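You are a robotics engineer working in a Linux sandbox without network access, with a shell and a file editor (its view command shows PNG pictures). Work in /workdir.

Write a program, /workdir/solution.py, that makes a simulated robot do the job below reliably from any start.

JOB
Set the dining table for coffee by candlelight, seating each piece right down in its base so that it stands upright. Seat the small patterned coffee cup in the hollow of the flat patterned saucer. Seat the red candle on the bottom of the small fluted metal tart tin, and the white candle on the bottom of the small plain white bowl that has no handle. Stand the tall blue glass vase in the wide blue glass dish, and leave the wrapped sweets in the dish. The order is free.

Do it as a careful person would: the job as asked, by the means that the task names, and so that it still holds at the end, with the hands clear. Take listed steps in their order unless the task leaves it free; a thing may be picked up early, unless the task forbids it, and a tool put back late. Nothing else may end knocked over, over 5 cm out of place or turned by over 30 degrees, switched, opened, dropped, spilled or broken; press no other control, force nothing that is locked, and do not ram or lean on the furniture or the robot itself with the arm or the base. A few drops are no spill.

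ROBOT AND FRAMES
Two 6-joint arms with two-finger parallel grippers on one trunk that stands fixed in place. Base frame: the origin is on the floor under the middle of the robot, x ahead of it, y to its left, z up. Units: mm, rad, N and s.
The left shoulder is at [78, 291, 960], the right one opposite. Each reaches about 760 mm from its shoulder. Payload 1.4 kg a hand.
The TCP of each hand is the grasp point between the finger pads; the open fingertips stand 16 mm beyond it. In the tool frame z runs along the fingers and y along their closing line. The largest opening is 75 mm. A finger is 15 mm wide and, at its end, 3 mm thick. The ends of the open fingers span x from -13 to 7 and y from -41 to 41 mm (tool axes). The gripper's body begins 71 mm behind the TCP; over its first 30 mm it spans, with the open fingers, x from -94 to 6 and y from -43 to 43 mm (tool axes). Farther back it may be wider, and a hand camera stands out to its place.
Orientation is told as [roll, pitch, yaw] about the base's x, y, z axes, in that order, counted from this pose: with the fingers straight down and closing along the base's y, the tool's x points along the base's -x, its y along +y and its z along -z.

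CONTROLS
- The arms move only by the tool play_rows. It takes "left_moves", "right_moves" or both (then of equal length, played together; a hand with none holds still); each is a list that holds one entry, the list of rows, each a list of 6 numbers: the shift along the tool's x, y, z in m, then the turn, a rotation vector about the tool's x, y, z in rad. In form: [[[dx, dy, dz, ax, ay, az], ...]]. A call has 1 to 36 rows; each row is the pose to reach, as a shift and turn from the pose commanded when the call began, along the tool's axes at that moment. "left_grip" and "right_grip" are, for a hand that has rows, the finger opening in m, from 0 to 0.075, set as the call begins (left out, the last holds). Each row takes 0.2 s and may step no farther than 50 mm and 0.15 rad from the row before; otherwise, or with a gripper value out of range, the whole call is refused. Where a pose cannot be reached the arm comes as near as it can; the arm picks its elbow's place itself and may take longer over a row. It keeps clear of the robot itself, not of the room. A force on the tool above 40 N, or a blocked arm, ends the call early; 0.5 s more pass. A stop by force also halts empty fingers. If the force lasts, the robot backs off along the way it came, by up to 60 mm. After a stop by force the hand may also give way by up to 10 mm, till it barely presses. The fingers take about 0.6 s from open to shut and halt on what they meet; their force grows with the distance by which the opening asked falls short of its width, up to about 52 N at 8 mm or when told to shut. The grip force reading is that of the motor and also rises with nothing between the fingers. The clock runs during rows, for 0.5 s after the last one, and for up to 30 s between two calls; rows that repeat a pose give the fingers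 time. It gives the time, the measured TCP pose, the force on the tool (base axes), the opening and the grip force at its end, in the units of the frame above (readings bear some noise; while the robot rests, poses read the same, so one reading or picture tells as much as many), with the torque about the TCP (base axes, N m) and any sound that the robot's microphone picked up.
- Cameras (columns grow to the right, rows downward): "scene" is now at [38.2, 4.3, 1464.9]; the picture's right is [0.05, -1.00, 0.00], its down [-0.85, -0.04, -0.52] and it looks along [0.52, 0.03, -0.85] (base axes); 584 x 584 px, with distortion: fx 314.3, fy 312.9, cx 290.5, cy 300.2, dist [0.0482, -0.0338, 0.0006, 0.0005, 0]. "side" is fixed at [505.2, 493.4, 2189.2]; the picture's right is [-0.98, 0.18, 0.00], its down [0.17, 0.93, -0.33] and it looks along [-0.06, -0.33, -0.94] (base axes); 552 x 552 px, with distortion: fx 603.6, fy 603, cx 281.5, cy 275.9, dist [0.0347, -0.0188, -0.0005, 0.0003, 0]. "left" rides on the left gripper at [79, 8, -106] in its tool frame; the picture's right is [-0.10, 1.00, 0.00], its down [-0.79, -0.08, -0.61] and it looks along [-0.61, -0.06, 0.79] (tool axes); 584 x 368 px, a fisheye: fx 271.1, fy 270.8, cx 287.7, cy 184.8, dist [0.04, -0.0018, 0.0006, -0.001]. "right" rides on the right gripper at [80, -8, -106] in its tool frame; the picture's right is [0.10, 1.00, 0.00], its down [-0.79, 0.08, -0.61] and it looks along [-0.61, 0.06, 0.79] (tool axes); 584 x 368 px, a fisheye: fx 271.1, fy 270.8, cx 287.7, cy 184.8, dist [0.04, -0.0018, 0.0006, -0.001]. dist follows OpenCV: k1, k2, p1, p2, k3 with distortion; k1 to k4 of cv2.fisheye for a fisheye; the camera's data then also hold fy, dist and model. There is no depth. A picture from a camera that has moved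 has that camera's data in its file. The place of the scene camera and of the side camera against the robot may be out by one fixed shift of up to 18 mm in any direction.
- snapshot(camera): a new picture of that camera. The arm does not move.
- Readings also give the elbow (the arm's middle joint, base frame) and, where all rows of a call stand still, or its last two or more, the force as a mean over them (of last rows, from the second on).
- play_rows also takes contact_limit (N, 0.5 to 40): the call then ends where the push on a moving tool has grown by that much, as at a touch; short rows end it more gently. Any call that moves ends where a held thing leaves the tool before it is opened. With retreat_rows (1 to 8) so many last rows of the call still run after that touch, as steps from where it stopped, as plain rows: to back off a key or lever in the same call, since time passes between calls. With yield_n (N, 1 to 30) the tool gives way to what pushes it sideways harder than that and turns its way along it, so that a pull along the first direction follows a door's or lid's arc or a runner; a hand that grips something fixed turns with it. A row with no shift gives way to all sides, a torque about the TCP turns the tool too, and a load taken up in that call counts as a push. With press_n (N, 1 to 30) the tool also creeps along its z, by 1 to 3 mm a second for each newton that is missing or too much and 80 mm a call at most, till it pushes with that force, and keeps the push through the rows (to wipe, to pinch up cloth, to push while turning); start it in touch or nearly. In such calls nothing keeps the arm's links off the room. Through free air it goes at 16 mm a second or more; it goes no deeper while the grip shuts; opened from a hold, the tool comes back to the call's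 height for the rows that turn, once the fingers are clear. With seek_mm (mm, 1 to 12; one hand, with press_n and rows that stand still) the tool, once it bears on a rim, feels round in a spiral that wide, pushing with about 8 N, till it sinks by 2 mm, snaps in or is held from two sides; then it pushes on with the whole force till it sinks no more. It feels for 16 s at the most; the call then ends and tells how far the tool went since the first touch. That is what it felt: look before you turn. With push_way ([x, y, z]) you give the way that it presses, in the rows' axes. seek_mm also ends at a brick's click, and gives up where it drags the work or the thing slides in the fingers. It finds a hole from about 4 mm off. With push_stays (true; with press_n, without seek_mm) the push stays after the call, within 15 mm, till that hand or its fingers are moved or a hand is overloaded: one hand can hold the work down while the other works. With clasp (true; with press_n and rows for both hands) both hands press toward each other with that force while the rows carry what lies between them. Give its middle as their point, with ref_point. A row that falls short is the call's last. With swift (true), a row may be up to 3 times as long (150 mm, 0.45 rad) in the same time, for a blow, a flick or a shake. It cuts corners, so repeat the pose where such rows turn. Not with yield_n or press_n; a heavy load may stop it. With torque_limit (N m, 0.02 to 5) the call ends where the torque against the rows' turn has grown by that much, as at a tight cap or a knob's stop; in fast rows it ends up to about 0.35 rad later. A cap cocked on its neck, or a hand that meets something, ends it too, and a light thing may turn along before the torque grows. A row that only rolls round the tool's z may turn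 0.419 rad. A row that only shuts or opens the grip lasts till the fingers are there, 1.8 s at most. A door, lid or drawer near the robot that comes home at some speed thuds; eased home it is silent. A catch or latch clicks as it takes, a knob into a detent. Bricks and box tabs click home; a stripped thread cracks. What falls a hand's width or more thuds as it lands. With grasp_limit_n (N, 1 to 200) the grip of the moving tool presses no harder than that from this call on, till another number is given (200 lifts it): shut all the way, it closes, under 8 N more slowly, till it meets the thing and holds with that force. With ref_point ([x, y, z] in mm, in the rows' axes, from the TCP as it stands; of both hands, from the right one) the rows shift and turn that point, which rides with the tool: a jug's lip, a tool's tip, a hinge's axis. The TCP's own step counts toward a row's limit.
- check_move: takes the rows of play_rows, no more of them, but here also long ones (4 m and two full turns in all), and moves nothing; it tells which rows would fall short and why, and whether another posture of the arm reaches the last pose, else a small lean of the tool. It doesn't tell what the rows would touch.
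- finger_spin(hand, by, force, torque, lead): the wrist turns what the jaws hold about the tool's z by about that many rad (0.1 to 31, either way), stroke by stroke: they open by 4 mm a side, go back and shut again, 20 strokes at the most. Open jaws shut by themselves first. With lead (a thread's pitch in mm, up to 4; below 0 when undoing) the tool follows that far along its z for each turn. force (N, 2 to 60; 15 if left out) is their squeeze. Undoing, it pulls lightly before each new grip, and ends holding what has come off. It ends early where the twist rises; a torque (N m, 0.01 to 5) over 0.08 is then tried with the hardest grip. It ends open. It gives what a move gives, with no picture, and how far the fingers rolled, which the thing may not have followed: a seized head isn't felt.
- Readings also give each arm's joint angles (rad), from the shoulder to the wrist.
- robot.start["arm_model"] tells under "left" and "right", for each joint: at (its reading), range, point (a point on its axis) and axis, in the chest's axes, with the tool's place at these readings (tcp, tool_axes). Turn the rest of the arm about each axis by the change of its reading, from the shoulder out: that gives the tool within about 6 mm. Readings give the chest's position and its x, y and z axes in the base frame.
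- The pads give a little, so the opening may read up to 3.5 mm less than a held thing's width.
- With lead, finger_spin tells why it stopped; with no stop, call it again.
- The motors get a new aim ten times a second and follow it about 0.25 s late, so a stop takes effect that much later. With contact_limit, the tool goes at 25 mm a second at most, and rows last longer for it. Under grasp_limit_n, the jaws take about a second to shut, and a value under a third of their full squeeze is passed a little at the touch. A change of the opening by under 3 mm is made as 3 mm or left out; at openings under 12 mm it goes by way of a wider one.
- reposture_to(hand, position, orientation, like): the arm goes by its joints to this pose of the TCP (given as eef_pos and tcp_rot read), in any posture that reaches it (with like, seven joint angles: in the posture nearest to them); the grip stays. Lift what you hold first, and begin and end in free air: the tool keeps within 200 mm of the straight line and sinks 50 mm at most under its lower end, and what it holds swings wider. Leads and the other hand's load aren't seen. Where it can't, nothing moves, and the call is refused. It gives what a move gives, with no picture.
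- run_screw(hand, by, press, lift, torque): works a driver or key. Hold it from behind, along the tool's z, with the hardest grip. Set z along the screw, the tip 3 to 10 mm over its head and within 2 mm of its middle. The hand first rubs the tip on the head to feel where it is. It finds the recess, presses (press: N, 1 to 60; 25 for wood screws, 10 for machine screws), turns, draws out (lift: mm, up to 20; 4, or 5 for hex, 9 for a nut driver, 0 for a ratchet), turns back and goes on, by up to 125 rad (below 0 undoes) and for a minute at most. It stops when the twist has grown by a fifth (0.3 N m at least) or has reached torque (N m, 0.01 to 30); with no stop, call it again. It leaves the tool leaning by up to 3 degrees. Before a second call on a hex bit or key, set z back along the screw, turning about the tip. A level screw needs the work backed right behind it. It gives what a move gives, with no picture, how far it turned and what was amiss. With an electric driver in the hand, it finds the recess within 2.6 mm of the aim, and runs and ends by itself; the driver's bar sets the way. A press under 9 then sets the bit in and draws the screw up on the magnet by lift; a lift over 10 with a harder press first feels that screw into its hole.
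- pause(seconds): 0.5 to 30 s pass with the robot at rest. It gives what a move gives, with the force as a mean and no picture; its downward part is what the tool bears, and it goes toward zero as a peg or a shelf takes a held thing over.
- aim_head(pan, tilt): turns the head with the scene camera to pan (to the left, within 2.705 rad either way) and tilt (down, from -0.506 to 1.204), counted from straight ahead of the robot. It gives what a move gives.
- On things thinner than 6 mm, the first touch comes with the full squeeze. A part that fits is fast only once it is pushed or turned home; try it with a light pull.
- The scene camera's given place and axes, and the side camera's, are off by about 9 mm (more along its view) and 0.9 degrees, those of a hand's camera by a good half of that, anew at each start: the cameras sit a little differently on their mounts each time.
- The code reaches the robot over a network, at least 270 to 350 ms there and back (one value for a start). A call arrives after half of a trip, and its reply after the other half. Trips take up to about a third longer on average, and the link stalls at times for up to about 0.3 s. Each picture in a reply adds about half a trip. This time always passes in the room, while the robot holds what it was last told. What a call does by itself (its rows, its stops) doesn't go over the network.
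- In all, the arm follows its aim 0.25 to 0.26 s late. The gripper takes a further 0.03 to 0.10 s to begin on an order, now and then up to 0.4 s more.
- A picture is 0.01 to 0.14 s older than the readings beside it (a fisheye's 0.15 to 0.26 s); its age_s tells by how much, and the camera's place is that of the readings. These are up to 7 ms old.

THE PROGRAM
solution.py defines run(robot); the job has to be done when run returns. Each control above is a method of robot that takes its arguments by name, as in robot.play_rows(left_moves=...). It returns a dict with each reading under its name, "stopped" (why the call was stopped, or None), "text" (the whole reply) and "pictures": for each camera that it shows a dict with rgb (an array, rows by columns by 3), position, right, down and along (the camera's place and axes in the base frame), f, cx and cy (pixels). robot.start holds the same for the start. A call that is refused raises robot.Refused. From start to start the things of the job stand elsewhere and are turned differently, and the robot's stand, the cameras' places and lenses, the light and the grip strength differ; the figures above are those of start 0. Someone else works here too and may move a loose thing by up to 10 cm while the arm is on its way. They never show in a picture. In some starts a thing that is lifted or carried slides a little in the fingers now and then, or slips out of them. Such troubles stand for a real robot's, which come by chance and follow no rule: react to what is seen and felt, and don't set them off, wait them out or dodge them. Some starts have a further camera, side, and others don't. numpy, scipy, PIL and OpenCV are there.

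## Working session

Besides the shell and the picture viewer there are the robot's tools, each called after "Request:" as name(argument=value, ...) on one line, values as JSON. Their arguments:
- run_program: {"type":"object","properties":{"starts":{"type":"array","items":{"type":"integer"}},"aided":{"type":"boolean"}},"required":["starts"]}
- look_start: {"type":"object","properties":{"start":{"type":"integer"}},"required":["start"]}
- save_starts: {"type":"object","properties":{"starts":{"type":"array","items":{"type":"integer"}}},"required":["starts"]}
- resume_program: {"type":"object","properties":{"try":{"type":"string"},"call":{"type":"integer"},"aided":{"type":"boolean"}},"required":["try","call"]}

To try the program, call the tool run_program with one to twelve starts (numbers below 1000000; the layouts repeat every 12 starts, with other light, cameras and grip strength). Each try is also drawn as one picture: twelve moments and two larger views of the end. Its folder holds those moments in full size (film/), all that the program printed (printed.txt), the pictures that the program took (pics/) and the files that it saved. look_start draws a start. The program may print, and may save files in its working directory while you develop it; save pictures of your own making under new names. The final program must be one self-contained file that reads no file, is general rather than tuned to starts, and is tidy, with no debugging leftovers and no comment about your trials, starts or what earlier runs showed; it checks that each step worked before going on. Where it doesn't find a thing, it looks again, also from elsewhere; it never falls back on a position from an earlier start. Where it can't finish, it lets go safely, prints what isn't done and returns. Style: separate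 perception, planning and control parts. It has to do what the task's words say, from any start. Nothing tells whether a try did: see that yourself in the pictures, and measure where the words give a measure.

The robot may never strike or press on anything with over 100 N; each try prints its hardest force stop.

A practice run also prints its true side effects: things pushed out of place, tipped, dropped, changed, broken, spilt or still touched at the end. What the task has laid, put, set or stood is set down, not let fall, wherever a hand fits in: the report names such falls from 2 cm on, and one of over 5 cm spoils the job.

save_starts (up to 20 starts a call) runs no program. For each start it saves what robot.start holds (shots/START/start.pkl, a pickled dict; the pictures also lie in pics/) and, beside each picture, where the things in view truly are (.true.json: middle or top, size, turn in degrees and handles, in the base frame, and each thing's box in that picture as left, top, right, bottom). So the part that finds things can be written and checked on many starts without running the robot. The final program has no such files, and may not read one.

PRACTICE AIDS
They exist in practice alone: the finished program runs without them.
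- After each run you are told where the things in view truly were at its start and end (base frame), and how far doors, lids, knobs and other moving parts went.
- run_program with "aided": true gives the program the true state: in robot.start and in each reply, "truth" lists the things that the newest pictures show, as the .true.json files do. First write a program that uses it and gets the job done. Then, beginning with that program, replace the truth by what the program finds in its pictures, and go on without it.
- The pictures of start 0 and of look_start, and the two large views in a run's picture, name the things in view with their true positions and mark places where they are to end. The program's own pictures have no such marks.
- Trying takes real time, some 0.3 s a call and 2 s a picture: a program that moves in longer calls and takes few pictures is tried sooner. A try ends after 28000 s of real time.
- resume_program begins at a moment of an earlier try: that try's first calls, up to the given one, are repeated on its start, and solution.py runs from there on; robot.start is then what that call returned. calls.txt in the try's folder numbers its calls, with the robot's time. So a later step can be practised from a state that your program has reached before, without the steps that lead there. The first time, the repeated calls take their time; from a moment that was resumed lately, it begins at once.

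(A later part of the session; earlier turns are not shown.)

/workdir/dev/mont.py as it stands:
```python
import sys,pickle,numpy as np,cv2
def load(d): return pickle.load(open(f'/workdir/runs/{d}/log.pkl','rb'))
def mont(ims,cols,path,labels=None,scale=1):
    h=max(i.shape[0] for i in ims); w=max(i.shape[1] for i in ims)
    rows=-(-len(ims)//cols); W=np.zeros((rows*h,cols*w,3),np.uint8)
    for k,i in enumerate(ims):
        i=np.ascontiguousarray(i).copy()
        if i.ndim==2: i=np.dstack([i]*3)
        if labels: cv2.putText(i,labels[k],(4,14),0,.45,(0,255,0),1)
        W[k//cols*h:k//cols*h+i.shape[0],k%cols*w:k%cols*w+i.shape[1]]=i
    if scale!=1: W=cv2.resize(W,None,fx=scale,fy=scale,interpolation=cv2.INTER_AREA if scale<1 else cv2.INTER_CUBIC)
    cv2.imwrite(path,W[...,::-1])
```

Request:
run_program(starts=[48,53,56,58,59,61,62,63,64,66,67,69], aided=true)

```text
start 48: the program ran to its end; ended at 294 s after 144 calls; force stops 0; side effects: none; picture: runs/013_start48/film.png
truly, at the start (base frame, mm): votive candle middle [518.0, -375.0, 839.0], turned 74.0 degrees; grounds cup top [627.0, -339.0, 825.0], turned 157.0 degrees; coffee cup middle [470.0, -160.0, 843.0], turned -90.0 degrees; coffee saucer top [490.0, -280.0, 822.0], turned -90.0 degrees; votive candle middle [488.0, 400.0, 839.0], turned 100.0 degrees; tart tin top [470.0, 300.0, 820.0], turned -90.0 degrees; blue glass vase middle [636.0, 422.0, 931.0], turned 76.0 degrees; blue dish top [640.0, 50.0, 822.0], turned -90.0 degrees; tart tin middle [470.0, 300.0, 830.0], turned -90.0 degrees; coffee saucer middle [490.0, -280.0, 825.0], turned -90.0 degrees; wrapped sweet middle [571.0, 52.0, 829.0], turned -92.0 degrees; wrapped sweet middle [584.0, 90.0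, 829.0], turned -126.0 degrees; wrapped sweet middle [616.0, 115.0, 829.0], turned -160.0 degrees; blue glass dish middle [640.0, 50.0, 846.0], turned -90.0 degrees; wrapped sweet middle [675.0, 110.0, 829.0], turned 150.0 degrees; grounds cup middle [627.0, -339.0, 835.0], turned 157.0 degrees
truly, at the end (base frame, mm): votive candle middle [629.0, -340.0, 848.0], turned 101.0 degrees; grounds cup top [627.0, -339.0, 825.0], turned 157.0 degrees; coffee cup middle [483.0, -286.0, 849.0], turned -138.0 degrees; coffee saucer top [490.0, -280.0, 822.0], turned -90.0 degrees; votive candle middle [471.0, 299.0, 843.0], turned 87.0 degrees; tart tin top [471.0, 300.0, 820.0], turned -90.0 degrees; blue glass vase middle [645.0, 56.0, 937.0], turned 52.0 degrees; blue dish top [640.0, 50.0, 822.0], turned -90.0 degrees; tart tin middle [471.0, 300.0, 829.0], turned -90.0 degrees; coffee saucer middle [490.0, -280.0, 825.0], turned -90.0 degrees
The vase is seated in the dish.
The red candle is seated in the tin.
The white candle is seated in the bowl.
The cup is seated in the saucer.
calls 145 cpu 45 real 1587

start 53: the program ran to its end; ended at 231 s after 113 calls; force stops 0; side effects: none; picture: runs/013_start53/film.png
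truly, at the start (base frame, mm): votive candle middle [595.0, -465.0, 839.0], turned -177.0 degrees; grounds cup top [737.0, -300.0, 825.0], turned -167.0 degrees; coffee cup middle [467.0, -277.0, 843.0], turned 11.0 degrees; coffee saucer top [484.0, -395.0, 822.0], turned 177.0 degrees; votive candle middle [482.0, 389.0, 839.0], turned -22.0 degrees; tart tin top [491.0, 208.0, 820.0], turned 92.0 degrees; blue glass vase middle [689.0, 229.0, 931.0], turned -153.0 degrees; blue dish top [640.0, -50.0, 822.0], turned -90.0 degrees; coffee saucer middle [484.0, -395.0, 825.0], turned 177.0 degrees; tart tin middle [491.0, 208.0, 830.0], turned 92.0 degrees; wrapped sweet middle [571.0, -48.0, 829.0], turned -92.0 degrees; wrapped sweet middle [584.0, -10.0, 829.0], turned -126.0 degrees; wrapped sweet middle [616.0, 15.0, 829.0], turned -160.0 degrees; blue glass dish middle [640.0, -50.0, 846.0], turned -90.0 degrees
truly, at the end (base frame, mm): votive candle middle [746.0, -299.0, 848.0], turned 180.0 degrees; grounds cup top [742.0, -300.0, 825.0], turned -168.0 degrees; coffee cup middle [496.0, -395.0, 849.0], turned -4.0 degrees; coffee saucer top [484.0, -395.0, 822.0], turned 177.0 degrees; votive candle middle [490.0, 206.0, 843.0], turned -47.0 degrees; tart tin top [491.0, 207.0, 820.0], turned 90.0 degrees; blue glass vase middle [643.0, -50.0, 937.0], turned 178.0 degrees; blue dish top [640.0, -50.0, 822.0], turned -90.0 degrees; coffee saucer middle [484.0, -395.0, 825.0], turned 177.0 degrees; tart tin middle [491.0, 207.0, 829.0], turned 90.0 degrees
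The vase is seated in the dish.
The red candle is seated in the tin.
The white candle is seated in the bowl.
The cup is seated in the saucer.
calls 114 cpu 37 real 1316

start 56: the program ran to its end; ended at 269 s after 125 calls; force stops 0; side effects: none; picture: runs/013_start56/film.png
truly, at the start (base frame, mm): votive candle middle [581.0, -442.0, 839.0], turned 15.0 degrees; grounds cup top [656.0, -345.0, 825.0], turned 93.0 degrees; coffee cup middle [558.0, -229.0, 843.0], turned 177.0 degrees; coffee saucer top [513.0, -339.0, 822.0], turned 87.0 degrees; votive candle middle [590.0, 445.0, 839.0], turned 63.0 degrees; tart tin top [509.0, 283.0, 820.0], turned -85.0 degrees; blue glass vase middle [735.0, 389.0, 931.0], turned 72.0 degrees; blue dish top [690.0, 0.0, 822.0], turned -90.0 degrees; coffee saucer middle [513.0, -339.0, 825.0], turned 87.0 degrees; tart tin middle [509.0, 283.0, 830.0], turned -85.0 degrees; wrapped sweet middle [621.0, 2.0, 829.0], turned -92.0 degrees; wrapped sweet middle [634.0, 40.0, 829.0], turned -126.0 degrees
truly, at the end (base frame, mm): votive candle middle [657.0, -345.0, 848.0], turned 26.0 degrees; grounds cup top [656.0, -345.0, 825.0], turned 93.0 degrees; coffee cup middle [505.0, -338.0, 849.0], turned 163.0 degrees; coffee saucer top [513.0, -339.0, 822.0], turned 87.0 degrees; votive candle middle [508.0, 283.0, 843.0], turned 44.0 degrees; tart tin top [509.0, 282.0, 820.0], turned -85.0 degrees; blue glass vase middle [698.0, 3.0, 937.0], turned 39.0 degrees; blue dish top [690.0, 0.0, 822.0], turned -90.0 degrees; coffee saucer middle [513.0, -339.0, 825.0], turned 87.0 degrees; tart tin middle [509.0, 282.0, 829.0], turned -85.0 degrees
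The vase is seated in the dish.
The red candle is seated in the tin.
The white candle is seated in the bowl.
The cup is seated in the saucer.
calls 126 cpu 44 real 1573

start 58: the program ran to its end; ended at 234 s after 115 calls; force stops 0; side effects: none; picture: runs/013_start58/film.png
truly, at the start (base frame, mm): votive candle middle [566.0, -474.0, 839.0], turned 109.0 degrees; grounds cup top [657.0, -230.0, 825.0], turned 179.0 degrees; coffee cup middle [470.0, -160.0, 843.0], turned -90.0 degrees; coffee saucer top [439.0, -285.0, 822.0], turned -123.0 degrees; votive candle middle [477.0, 386.0, 839.0], turned -46.0 degrees; tart tin top [480.0, 293.0, 820.0], turned 70.0 degrees; blue glass vase middle [633.0, 380.0, 931.0], turned 32.0 degrees; blue dish top [640.0, 50.0, 822.0], turned -90.0 degrees; coffee saucer middle [439.0, -285.0, 825.0], turned -123.0 degrees; tart tin middle [480.0, 293.0, 830.0], turned 70.0 degrees; wrapped sweet middle [571.0, 52.0, 829.0], turned -92.0 degrees; wrapped sweet middle [584.0, 90.0, 829.0], turned -126.0 degrees; wrapped sweet middle [616.0, 115.0, 829.0], turned -160.0 degrees; blue glass dish middle [640.0, 50.0, 846.0], turned -90.0 degrees
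truly, at the end (base frame, mm): votive candle middle [657.0, -230.0, 848.0], turned 135.0 degrees; grounds cup top [657.0, -230.0, 825.0], turned 179.0 degrees; coffee cup middle [430.0, -290.0, 849.0], turned -151.0 degrees; coffee saucer top [439.0, -285.0, 822.0], turned -123.0 degrees; votive candle middle [481.0, 292.0, 843.0], turned -79.0 degrees; tart tin top [481.0, 293.0, 820.0], turned 70.0 degrees; blue glass vase middle [649.0, 52.0, 937.0], turned -10.0 degrees; blue dish top [640.0, 50.0, 822.0], turned -90.0 degrees; coffee saucer middle [439.0, -285.0, 825.0], turned -123.0 degrees; tart tin middle [481.0, 293.0, 829.0], turned 70.0 degrees
The vase is seated in the dish.
The red candle is seated in the tin.
The white candle is seated in the bowl.
The cup is seated in the saucer.
calls 116 cpu 36 real 1422

start 59: the program ran to its end; ended at 557 s after 237 calls; force stops 0; side effects: none; picture: runs/013_start59/film.png
truly, at the start (base frame, mm): votive candle middle [411.0, -499.0, 839.0], turned 121.0 degrees; grounds cup top [653.0, -227.0, 825.0], turned 49.0 degrees; coffee cup middle [470.0, -160.0, 843.0], turned -90.0 degrees; coffee saucer top [446.0, -285.0, 822.0], turned 86.0 degrees; votive candle middle [502.0, 423.0, 839.0], turned 129.0 degrees; tart tin top [473.0, 325.0, 820.0], turned -6.0 degrees; blue glass vase middle [664.0, 427.0, 931.0], turned -78.0 degrees; blue dish top [640.0, 50.0, 822.0], turned -90.0 degrees; tart tin middle [473.0, 325.0, 830.0], turned -6.0 degrees; coffee saucer middle [446.0, -285.0, 825.0], turned 86.0 degrees; wrapped sweet middle [571.0, 52.0, 829.0], turned -92.0 degrees; wrapped sweet middle [584.0, 90.0, 829.0], turned -126.0 degrees; wrapped sweet middle [616.0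, 115.0, 829.0], turned -160.0 degrees; blue glass dish middle [640.0, 50.0, 846.0], turned -90.0 degrees; wrapped sweet middle [675.0, 110.0, 829.0], turned 150.0 degrees; wrapped sweet middle [669.0, -13.0, 829.0], turned 25.0 degrees
truly, at the end (base frame, mm): votive candle middle [654.0, -228.0, 848.0], turned 158.0 degrees; grounds cup top [653.0, -227.0, 825.0], turned 49.0 degrees; coffee cup middle [439.0, -291.0, 849.0], turned -152.0 degrees; coffee saucer top [446.0, -285.0, 822.0], turned 86.0 degrees; votive candle middle [473.0, 321.0, 843.0], turned 163.0 degrees; tart tin top [473.0, 321.0, 820.0], turned -8.0 degrees; blue glass vase middle [642.0, 49.0, 937.0], turned -113.0 degrees; blue dish top [640.0, 50.0, 822.0], turned -90.0 degrees; tart tin middle [473.0, 321.0, 829.0], turned -8.0 degrees; coffee saucer middle [446.0, -285.0, 825.0], turned 86.0 degrees
[14] vase: it has been moved
[54] red candle: it has slipped out of the fingers
[84] red candle: not to be seen: red candle
[162] red candle: not to be seen: red candle
[187] red candle: not to be seen: red candle
[212] red candle: not to be seen: red candle
[237] red candle: not to be seen: red candle
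The vase is seated in the dish.
The red candle is NOT seated in the tin.
The white candle is seated in the bowl.
The cup is seated in the saucer.
calls 238 cpu 114 real 2863

start 61: the program ran to its end; ended at 238 s after 114 calls; force stops 0; side effects: none; picture: runs/013_start61/film.png
truly, at the start (base frame, mm): votive candle middle [420.0, -479.0, 839.0], turned -171.0 degrees; grounds cup top [646.0, -195.0, 825.0], turned 169.0 degrees; coffee cup middle [483.0, -234.0, 843.0], turned 124.0 degrees; coffee saucer top [522.0, -368.0, 822.0], turned -79.0 degrees; votive candle middle [577.0, 460.0, 839.0], turned -27.0 degrees; tart tin top [531.0, 334.0, 820.0], turned 78.0 degrees; blue glass vase middle [681.0, 333.0, 931.0], turned 148.0 degrees; blue dish top [640.0, 50.0, 822.0], turned -90.0 degrees; coffee saucer middle [522.0, -368.0, 825.0], turned -79.0 degrees; wrapped sweet middle [571.0, 52.0, 829.0], turned -92.0 degrees; wrapped sweet middle [584.0, 90.0, 829.0], turned -126.0 degrees; tart tin middle [531.0, 334.0, 830.0], turned 78.0 degrees; wrapped sweet middle [616.0, 115.0, 829.0], turned -160.0 degrees; blue glass dish middle [640.0, 50.0, 846.0], turned -90.0 degrees
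truly, at the end (base frame, mm): votive candle middle [645.0, -195.0, 848.0], turned -153.0 degrees; grounds cup top [646.0, -195.0, 825.0], turned 169.0 degrees; coffee cup middle [516.0, -362.0, 849.0], turned 137.0 degrees; coffee saucer top [522.0, -368.0, 822.0], turned -79.0 degrees; votive candle middle [532.0, 334.0, 843.0], turned -41.0 degrees; tart tin top [532.0, 334.0, 820.0], turned 79.0 degrees; blue glass vase middle [643.0, 48.0, 937.0], turned 121.0 degrees; blue dish top [640.0, 50.0, 822.0], turned -90.0 degrees; coffee saucer middle [522.0, -368.0, 825.0], turned -79.0 degrees; tart tin middle [532.0, 334.0, 829.0], turned 79.0 degrees
The vase is seated in the dish.
The red candle is seated in the tin.
The white candle is seated in the bowl.
The cup is seated in the saucer.
calls 115 cpu 35 real 1434

start 62: the program ran to its end; ended at 244 s after 117 calls; force stops 0; side effects: none; picture: runs/013_start62/film.png
truly, at the start (base frame, mm): votive candle middle [543.0, -413.0, 839.0], turned -40.0 degrees; grounds cup top [622.0, -275.0, 825.0], turned 88.0 degrees; coffee cup middle [459.0, -129.0, 843.0], turned 2.0 degrees; coffee saucer top [456.0, -283.0, 822.0], turned 96.0 degrees; votive candle middle [465.0, 460.0, 839.0], turned -31.0 degrees; tart tin top [536.0, 344.0, 820.0], turned 96.0 degrees; blue glass vase middle [612.0, 498.0, 931.0], turned 50.0 degrees; blue dish top [723.0, 39.0, 822.0], turned 90.0 degrees; coffee saucer middle [456.0, -283.0, 825.0], turned 96.0 degrees; book middle [700.0, -475.0, 826.0], turned -164.0 degrees; grounds cup middle [622.0, -275.0, 835.0], turned 88.0 degrees; tart tin middle [536.0, 344.0, 830.0], turned 96.0 degrees; prayer beads middle [752.0, -360.0,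 821.0], turned -70.0 degrees
truly, at the end (base frame, mm): votive candle middle [623.0, -275.0, 848.0], turned -24.0 degrees; grounds cup top [622.0, -275.0, 825.0], turned 88.0 degrees; coffee cup middle [465.0, -286.0, 849.0], turned -19.0 degrees; coffee saucer top [456.0, -283.0, 822.0], turned 96.0 degrees; votive candle middle [534.0, 343.0, 843.0], turned -47.0 degrees; tart tin top [536.0, 344.0, 820.0], turned 97.0 degrees; blue glass vase middle [725.0, 41.0, 937.0], turned -1.0 degrees; blue dish top [723.0, 39.0, 822.0], turned 90.0 degrees; coffee saucer middle [456.0, -283.0, 825.0], turned 96.0 degrees; tart tin middle [536.0, 344.0, 829.0], turned 97.0 degrees
The vase is seated in the dish.
The red candle is seated in the tin.
The white candle is seated in the bowl.
The cup is seated in the saucer.
calls 118 cpu 39 real 1368

start 63: the program ran to its end; ended at 298 s after 147 calls; force stops 0; side effects: none; picture: runs/013_start63/film.png
truly, at the start (base frame, mm): votive candle middle [501.0, -536.0, 839.0], turned 66.0 degrees; grounds cup top [641.0, -306.0, 825.0], turned -15.0 degrees; coffee cup middle [485.0, -276.0, 843.0], turned 4.0 degrees; coffee saucer top [423.0, -403.0, 822.0], turned -85.0 degrees; votive candle middle [486.0, 419.0, 839.0], turned 127.0 degrees; tart tin top [495.0, 218.0, 820.0], turned 58.0 degrees; blue glass vase middle [691.0, 270.0, 931.0], turned 61.0 degrees; blue dish top [772.0, -60.0, 822.0], turned -180.0 degrees; tart tin middle [495.0, 218.0, 830.0], turned 58.0 degrees; coffee saucer middle [423.0, -403.0, 825.0], turned -85.0 degrees
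truly, at the end (base frame, mm): votive candle middle [642.0, -306.0, 848.0], turned 103.0 degrees; grounds cup top [641.0, -306.0, 825.0], turned -15.0 degrees; coffee cup middle [434.0, -406.0, 849.0], turned -15.0 degrees; coffee saucer top [423.0, -403.0, 822.0], turned -85.0 degrees; votive candle middle [495.0, 217.0, 843.0], turned 90.0 degrees; tart tin top [495.0, 218.0, 820.0], turned 58.0 degrees; blue glass vase middle [769.0, -61.0, 937.0], turned 53.0 degrees; blue dish top [772.0, -60.0, 822.0], turned -180.0 degrees; coffee saucer middle [423.0, -403.0, 825.0], turned -85.0 degrees; tart tin middle [495.0, 218.0, 829.0], turned 58.0 degrees
The vase is seated in the dish.
The red candle is seated in the tin.
The white candle is seated in the bowl.
The cup is seated in the saucer.
calls 148 cpu 49 real 2221

start 64: the program ran to its end; ended at 263 s after 120 calls; force stops 0; side effects: none; picture: runs/013_start64/film.png
truly, at the start (base frame, mm): votive candle middle [549.0, -409.0, 839.0], turned -94.0 degrees; grounds cup top [737.0, -174.0, 825.0], turned -168.0 degrees; coffee cup middle [441.0, -11.0, 843.0], turned 170.0 degrees; coffee saucer top [506.0, -237.0, 822.0], turned -94.0 degrees; votive candle middle [505.0, 509.0, 839.0], turned -112.0 degrees; tart tin top [463.0, 326.0, 820.0], turned -6.0 degrees; blue glass vase middle [636.0, 512.0, 931.0], turned -43.0 degrees; blue dish top [731.0, 121.0, 822.0], turned -101.0 degrees; tart tin middle [463.0, 326.0, 830.0], turned -6.0 degrees; coffee saucer middle [506.0, -237.0, 825.0], turned -94.0 degrees; wrapped sweet middle [664.0, 136.0, 829.0], turned -103.0 degrees; wrapped sweet middle [684.0, 171.0, 829.0], turned -137.0 degrees
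truly, at the end (base frame, mm): votive candle middle [741.0, -173.0, 848.0], turned -71.0 degrees; grounds cup top [737.0, -174.0, 825.0], turned -168.0 degrees; coffee cup middle [496.0, -233.0, 849.0], turned 152.0 degrees; coffee saucer top [506.0, -237.0, 822.0], turned -94.0 degrees; votive candle middle [462.0, 326.0, 843.0], turned -133.0 degrees; tart tin top [463.0, 326.0, 820.0], turned -6.0 degrees; blue glass vase middle [732.0, 122.0, 937.0], turned -75.0 degrees; blue dish top [731.0, 121.0, 822.0], turned -101.0 degrees; tart tin middle [463.0, 326.0, 829.0], turned -6.0 degrees; coffee saucer middle [506.0, -237.0, 825.0], turned -94.0 degrees
[15] vase: it has been moved
The vase is seated in the dish.
The red candle is seated in the tin.
The white candle is seated in the bowl.
The cup is seated in the saucer.
calls 121 cpu 40 real 1783

start 66: the program ran to its end; ended at 242 s after 120 calls; force stops 0; side effects: none; picture: runs/013_start66/film.png
truly, at the start (base frame, mm): votive candle middle [474.0, -526.0, 839.0], turned -148.0 degrees; grounds cup top [701.0, -262.0, 825.0], turned 113.0 degrees; coffee cup middle [470.0, -160.0, 843.0], turned -90.0 degrees; coffee saucer top [540.0, -331.0, 822.0], turned -79.0 degrees; votive candle middle [583.0, 487.0, 839.0], turned -55.0 degrees; tart tin top [506.0, 361.0, 820.0], turned -115.0 degrees; blue glass vase middle [723.0, 318.0, 931.0], turned -166.0 degrees; blue dish top [640.0, 50.0, 822.0], turned -90.0 degrees; wrapped sweet middle [571.0, 52.0, 829.0], turned -92.0 degrees; coffee saucer middle [540.0, -331.0, 825.0], turned -79.0 degrees; wrapped sweet middle [584.0, 90.0, 829.0], turned -126.0 degrees; wrapped sweet middle [616.0, 115.0, 829.0],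 turned -160.0 degrees; tart tin middle [506.0, 361.0, 830.0], turned -115.0 degrees; blue glass dish middle [640.0, 50.0, 846.0], turned -90.0 degrees
truly, at the end (base frame, mm): votive candle middle [701.0, -263.0, 848.0], turned -118.0 degrees; grounds cup top [701.0, -262.0, 825.0], turned 113.0 degrees; coffee cup middle [531.0, -336.0, 849.0], turned -156.0 degrees; coffee saucer top [540.0, -331.0, 822.0], turned -79.0 degrees; votive candle middle [506.0, 359.0, 843.0], turned -69.0 degrees; tart tin top [507.0, 360.0, 820.0], turned -116.0 degrees; blue glass vase middle [644.0, 47.0, 937.0], turned 168.0 degrees; blue dish top [640.0, 50.0, 822.0], turned -90.0 degrees; tart tin middle [507.0, 360.0, 829.0], turned -116.0 degrees; coffee saucer middle [540.0, -331.0, 825.0], turned -79.0 degrees
[67] white candle: it has been moved
The vase is seated in the dish.
The red candle is seated in the tin.
The white candle is seated in the bowl.
The cup is seated in the saucer.
calls 121 cpu 36 real 1401

start 67: the program ran to its end; ended at 241 s after 114 calls; force stops 0; side effects: none; picture: runs/013_start67/film.png
truly, at the start (base frame, mm): votive candle middle [538.0, -423.0, 839.0], turned -6.0 degrees; grounds cup top [721.0, -204.0, 825.0], turned -126.0 degrees; coffee cup middle [470.0, -160.0, 843.0], turned -90.0 degrees; coffee saucer top [457.0, -304.0, 822.0], turned -125.0 degrees; votive candle middle [488.0, 385.0, 839.0], turned 1.0 degrees; tart tin top [470.0, 300.0, 820.0], turned -90.0 degrees; blue glass vase middle [657.0, 398.0, 931.0], turned 142.0 degrees; blue dish top [640.0, 50.0, 822.0], turned -90.0 degrees; coffee saucer middle [457.0, -304.0, 825.0], turned -125.0 degrees; tart tin middle [470.0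, 300.0, 830.0], turned -90.0 degrees; wrapped sweet middle [571.0, 52.0, 829.0], turned -92.0 degrees; wrapped sweet middle [584.0, 90.0, 829.0], turned -126.0 degrees; wrapped sweet middle [616.0, 115.0, 829.0], turned -160.0 degrees; blue glass dish middle [640.0, 50.0, 846.0], turned -90.0 degrees
truly, at the end (base frame, mm): votive candle middle [720.0, -204.0, 848.0], turned 24.0 degrees; grounds cup top [721.0, -204.0, 825.0], turned -126.0 degrees; coffee cup middle [449.0, -310.0, 849.0], turned -154.0 degrees; coffee saucer top [457.0, -304.0, 822.0], turned -125.0 degrees; votive candle middle [471.0, 299.0, 843.0], turned -30.0 degrees; tart tin top [471.0, 299.0, 820.0], turned -90.0 degrees; blue glass vase middle [644.0, 50.0, 937.0], turned 99.0 degrees; blue dish top [640.0, 50.0, 822.0], turned -90.0 degrees; coffee saucer middle [457.0, -304.0, 825.0], turned -125.0 degrees; tart tin middle [471.0, 299.0, 829.0], turned -90.0 degrees
[64] white candle: it has been moved
The vase is seated in the dish.
The red candle is seated in the tin.
The white candle is seated in the bowl.
The cup is seated in the saucer.
calls 115 cpu 37 real 1419

start 69: the program ran to its end; ended at 236 s after 116 calls; force stops 0; side effects: none; picture: runs/013_start69/film.png
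truly, at the start (base frame, mm): votive candle middle [501.0, -493.0, 839.0], turned -130.0 degrees; grounds cup top [742.0, -268.0, 825.0], turned 97.0 degrees; coffee cup middle [494.0, -180.0, 843.0], turned -7.0 degrees; coffee saucer top [592.0, -304.0, 822.0], turned 91.0 degrees; votive candle middle [492.0, 391.0, 839.0], turned 9.0 degrees; tart tin top [459.0, 314.0, 820.0], turned 177.0 degrees; blue glass vase middle [626.0, 378.0, 931.0], turned -55.0 degrees; blue dish top [640.0, 50.0, 822.0], turned -90.0 degrees; tart tin middle [459.0, 314.0, 830.0], turned 177.0 degrees; wrapped sweet middle [571.0, 52.0, 829.0], turned -92.0 degrees; wrapped sweet middle [584.0, 91.0, 829.0], turned -126.0 degrees; wrapped sweet middle [616.0, 115.0, 829.0], turned -160.0 degrees; blue glass dish middle [640.0, 50.0, 846.0], turned -90.0 degrees; coffee saucer middle [592.0, -304.0, 825.0], turned 91.0 degrees
truly, at the end (base frame, mm): votive candle middle [741.0, -269.0, 848.0], turned -103.0 degrees; grounds cup top [742.0, -268.0, 825.0], turned 97.0 degrees; coffee cup middle [602.0, -309.0, 849.0], turned -24.0 degrees; coffee saucer top [592.0, -304.0, 822.0], turned 91.0 degrees; votive candle middle [461.0, 313.0, 843.0], turned -11.0 degrees; tart tin top [459.0, 314.0, 820.0], turned 177.0 degrees; blue glass vase middle [643.0, 51.0, 937.0], turned -96.0 degrees; blue dish top [640.0, 50.0, 822.0], turned -90.0 degrees; tart tin middle [459.0, 314.0, 829.0], turned 177.0 degrees; coffee saucer middle [592.0, -304.0, 825.0], turned 91.0 degrees
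The vase is seated in the dish.
The red candle is seated in the tin.
The white candle is seated in the bowl.
The cup is seated in the saucer.
calls 117 cpu 36 real 1358
```

```bash
cd /workdir/dev; export OMP_NUM_THREADS=1; SRC=src_b13 python3 replay.py 013_start59 46 84 52 59 61 67 70 73 2>&1 | cut -c1-200 | grep -v '  to\[ *240\.'; echo; SRC=src_b13 python3 replay.py 013_start53 68 86 2>&1 | cut -c1-200 | grep look
```

```text
vase: it has been moved
46 look l Drt red [507.3 422.  816. ] 
47 l  to[507. 422. 850.] err[0.8 1.9 2.2] w75.0 F[ 2. -0.  0.]
48 look l Drt red [507.2 421.9 816. ] 
50 look l Dt held[507.1 422.6 816.4] l0.3 in[13.3  0.  30.5] 
51 l  to[508. 423. 878.] err[-2.9 -1.4 -3.3] w38.4 F[ 1. -0. -2.]
52 look l Dt held[503.4 421.4 841.2] l1.1 in[13.3  0.  30.5] | TRUE candleL [499, 422, 863] t3
53 l  to[478. 323. 899.] err[3.8 2.1 4.3] w11.8 F[-1.  1. -0.]
red candle: it has slipped out of the fingers
55 l  to[474. 325. 948.] err[-2.3  0.1 -1.3] w51.1 F[ 1.  0. -2.]
56 l  to[447. 323. 984.] err[-0.1 -0.4 -0.7] w51.1 F[-1.  0. -3.]
59 look s Dbcstvw | TRUE candleL [473, 321, 843] t86 art tin [473, 321, 829] t0
61 look s Dbcstv 
64 look s Dbcstvw 
66 l  to[ 390.  300. 1000.] err[1.5 1.4 2.3] w75.0 F[-3.  0. -2.]
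67 look l Dbct 
69 l  to[ 420.  160. 1030.] err[-0.2 -0.5  0.3] w75.0 F[-4.  3. -3.]
70 look l Dbcstw 
72 l  to[ 400.  460. 1020.] err[ 0.3 -1.6  3.3] w75.0 F[-5. -1. -2.]
73 look l Dtv 
75 r  to[ 390. -300. 1000.] err[ 2.3 -1.3  1.8] w75.0 F[-7. -2. -4.]
76 look r Dbcsvw 
78 r  to[ 420. -160. 1030.] err[-0.4 -0.  -0.9] w75.0 F[-7. -5. -5.]
79 look r Dbcst 
81 r  to[ 400. -460. 1020.] err[-1.2  0.1  1.2] w75.0 F[-4.  2. -1.]
82 look r Dbcsvw 
red candle: not to be seen: red candle
84 look s Dbcstvw 
84 r  to[ 382. -483.  926.] err[-143.5    5.3  103.5] w75.0 F0
end

69 look r bsw whit[ 596.7 -470.8  816.3] 
71 look r bs held[ 596.8 -469.4  817.4] l0.4 in[22.1 -0.  25.5] | TRUE  candle [595, -464, 839] t0
73 look r Dbsv held[ 596.5 -468.6  844.2] l0.3 in[22.1 -0.  25.5] | TRUE  candle [595, -464, 866] t0
75 look r b bowl[ 746.2 -303.9  815.8] held[ 745.7 -305.4  877. ] l0.4 in[22.1 -0.  25.5] | TRUE  candle [743, -301, 898] t1
77 look r Db held[ 747.3 -304.6  835. ] l0.2 in[22.1 -0.  25.5] | TRUE  candle [744, -300, 857] t0
79 look r b held[ 749.1 -303.8  826.4] l1.4 in[22.1 -0.  25.5] | TRUE  candle [747, -299, 850] t1 nds cup [742, -300, 836] t3
83 look r Dbw whit[ 751.1 -302.7  824.6] l1.0 | TRUE  candle [746, -299, 848] t0 nds cup [742, -300, 834] t0
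85 look r Dbw whit[ 751.1 -302.9  824.6] 
```

View /workdir/view/a.png

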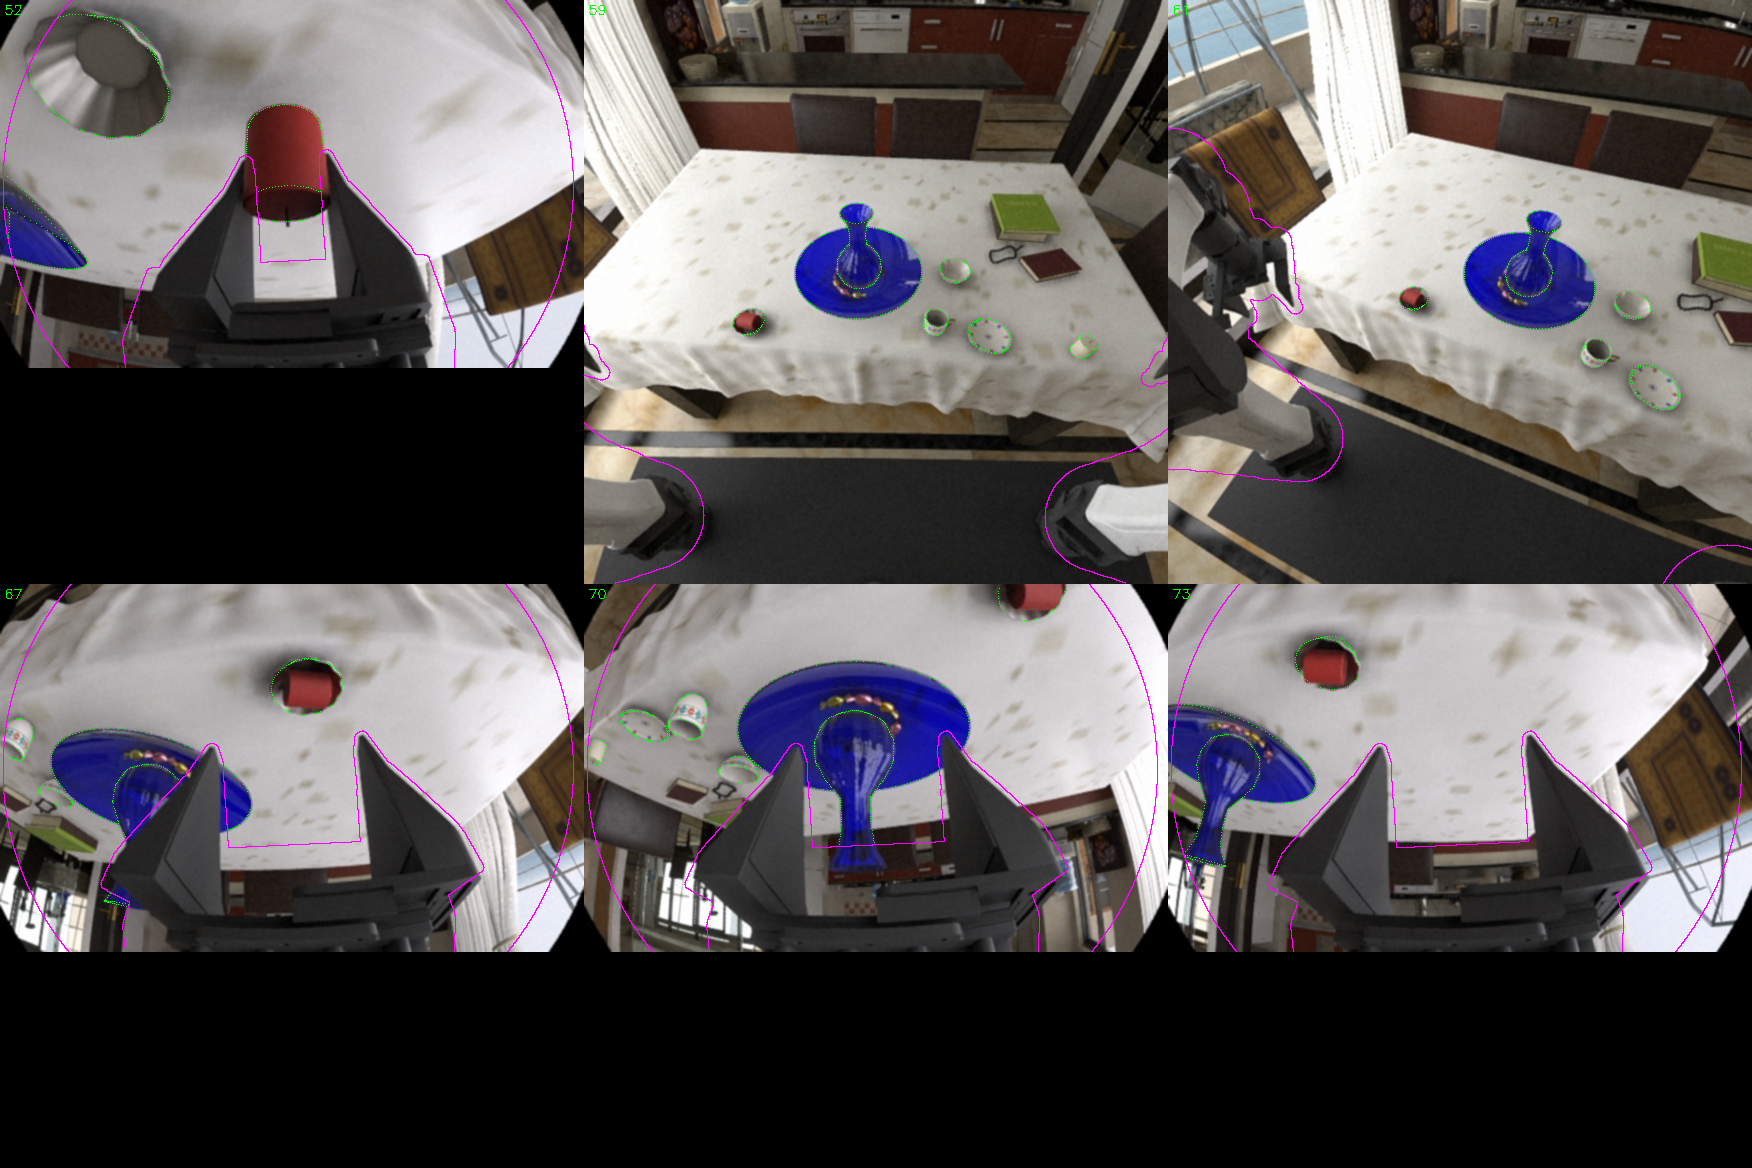

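```bash
cd /workdir/dev; export OMP_NUM_THREADS=1; python3 - <<'E'
from lib import *
L=load('013_start59'); print(L[53][2]['text'][:900]); print(L[53][1].keys(), len(L[53][1]['left_moves'][0]))
for i in (48,50,52,53,54,59):
    for x in L[i][2].get('truth') or []:
        if x['name']=='votive candle' and x['centre'][1]>0: print(i,x)
E
```

```text
time_s: 120.9
left_eef_pos: [480.4, 327.1, 900.6]
left_tcp_rot: [-0.005, -0.389, 0.04]
left_contact_force: [-0.8, 0.7, -0.2]
left_wrist_torque: [-0.01, -0.04, 0.02]
left_width: 11.8
left_grip_force: 0.1
left_joint angles: [-0.068, 0.415, 0.0, 1.646, 0.693, 1.555, -0.026]
left_elbow: [186.1, 309.1, 1202.0]
right_eef_pos: [237.6, -479.3, 1026.7]
right_tcp_rot: [-0.035, -0.154, -0.684]
right_contact_force: [-0.1, 0.5, -0.3]
right_wrist_torque: [-0.01, -0.02, -0.01]
right_width: 75.0
right_grip_force: 0.1
right_joint angles: [-0.761, -0.037, 0.0, 1.66, 1.361, 1.595, -0.077]
right_elbow: [68.0, -306.9, 1223.9]
left joints allow a turn about the tool's z of: [2.094, -2.094]
chest position: [0.1, -0.1, 960.0]
chest axes: [[1.0, 0.0, 0.0], [0.0, 1.0, 0.0], [0.0, 0.0, 1.0]]
head pan, tilt: [-0.002, 0.901]
stopped in row 10 (left hand): the held thing left the tool; the commanded pose is now the m
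dict_keys(['left_moves']) 10
48 {'name': 'votive candle', 'centre': [502.0, 423.0, 839.0], 'size': [40.0, 40.0, 45.0], 'yaw': 129.0, 'tilt': 0, 'foot_top_z': [816.0, 861.0]}
50 {'name': 'votive candle', 'centre': [502.0, 423.0, 839.0], 'size': [40.0, 40.0, 45.0], 'yaw': 129.0, 'tilt': 0, 'foot_top_z': [816.0, 861.0]}
52 {'name': 'votive candle', 'centre': [499.0, 422.0, 863.0], 'size': [40.0, 40.0, 45.0], 'yaw': 125.0, 'tilt': 3, 'foot_top_z': [839.0, 887.0]}
53 {'name': 'votive candle', 'centre': [473.0, 321.0, 843.0], 'size': [40.0, 40.0, 45.0], 'yaw': 163.0, 'tilt': 86, 'foot_top_z': [814.0, 872.0]}
54 {'name': 'votive candle', 'centre': [473.0, 321.0, 843.0], 'size': [40.0, 40.0, 45.0], 'yaw': 163.0, 'tilt': 86, 'foot_top_z': [814.0, 872.0]}
59 {'name': 'votive candle', 'centre': [473.0, 321.0, 843.0], 'size': [40.0, 40.0, 45.0], 'yaw': 163.0, 'tilt': 86, 'foot_top_z': [814.0, 872.0]}
```

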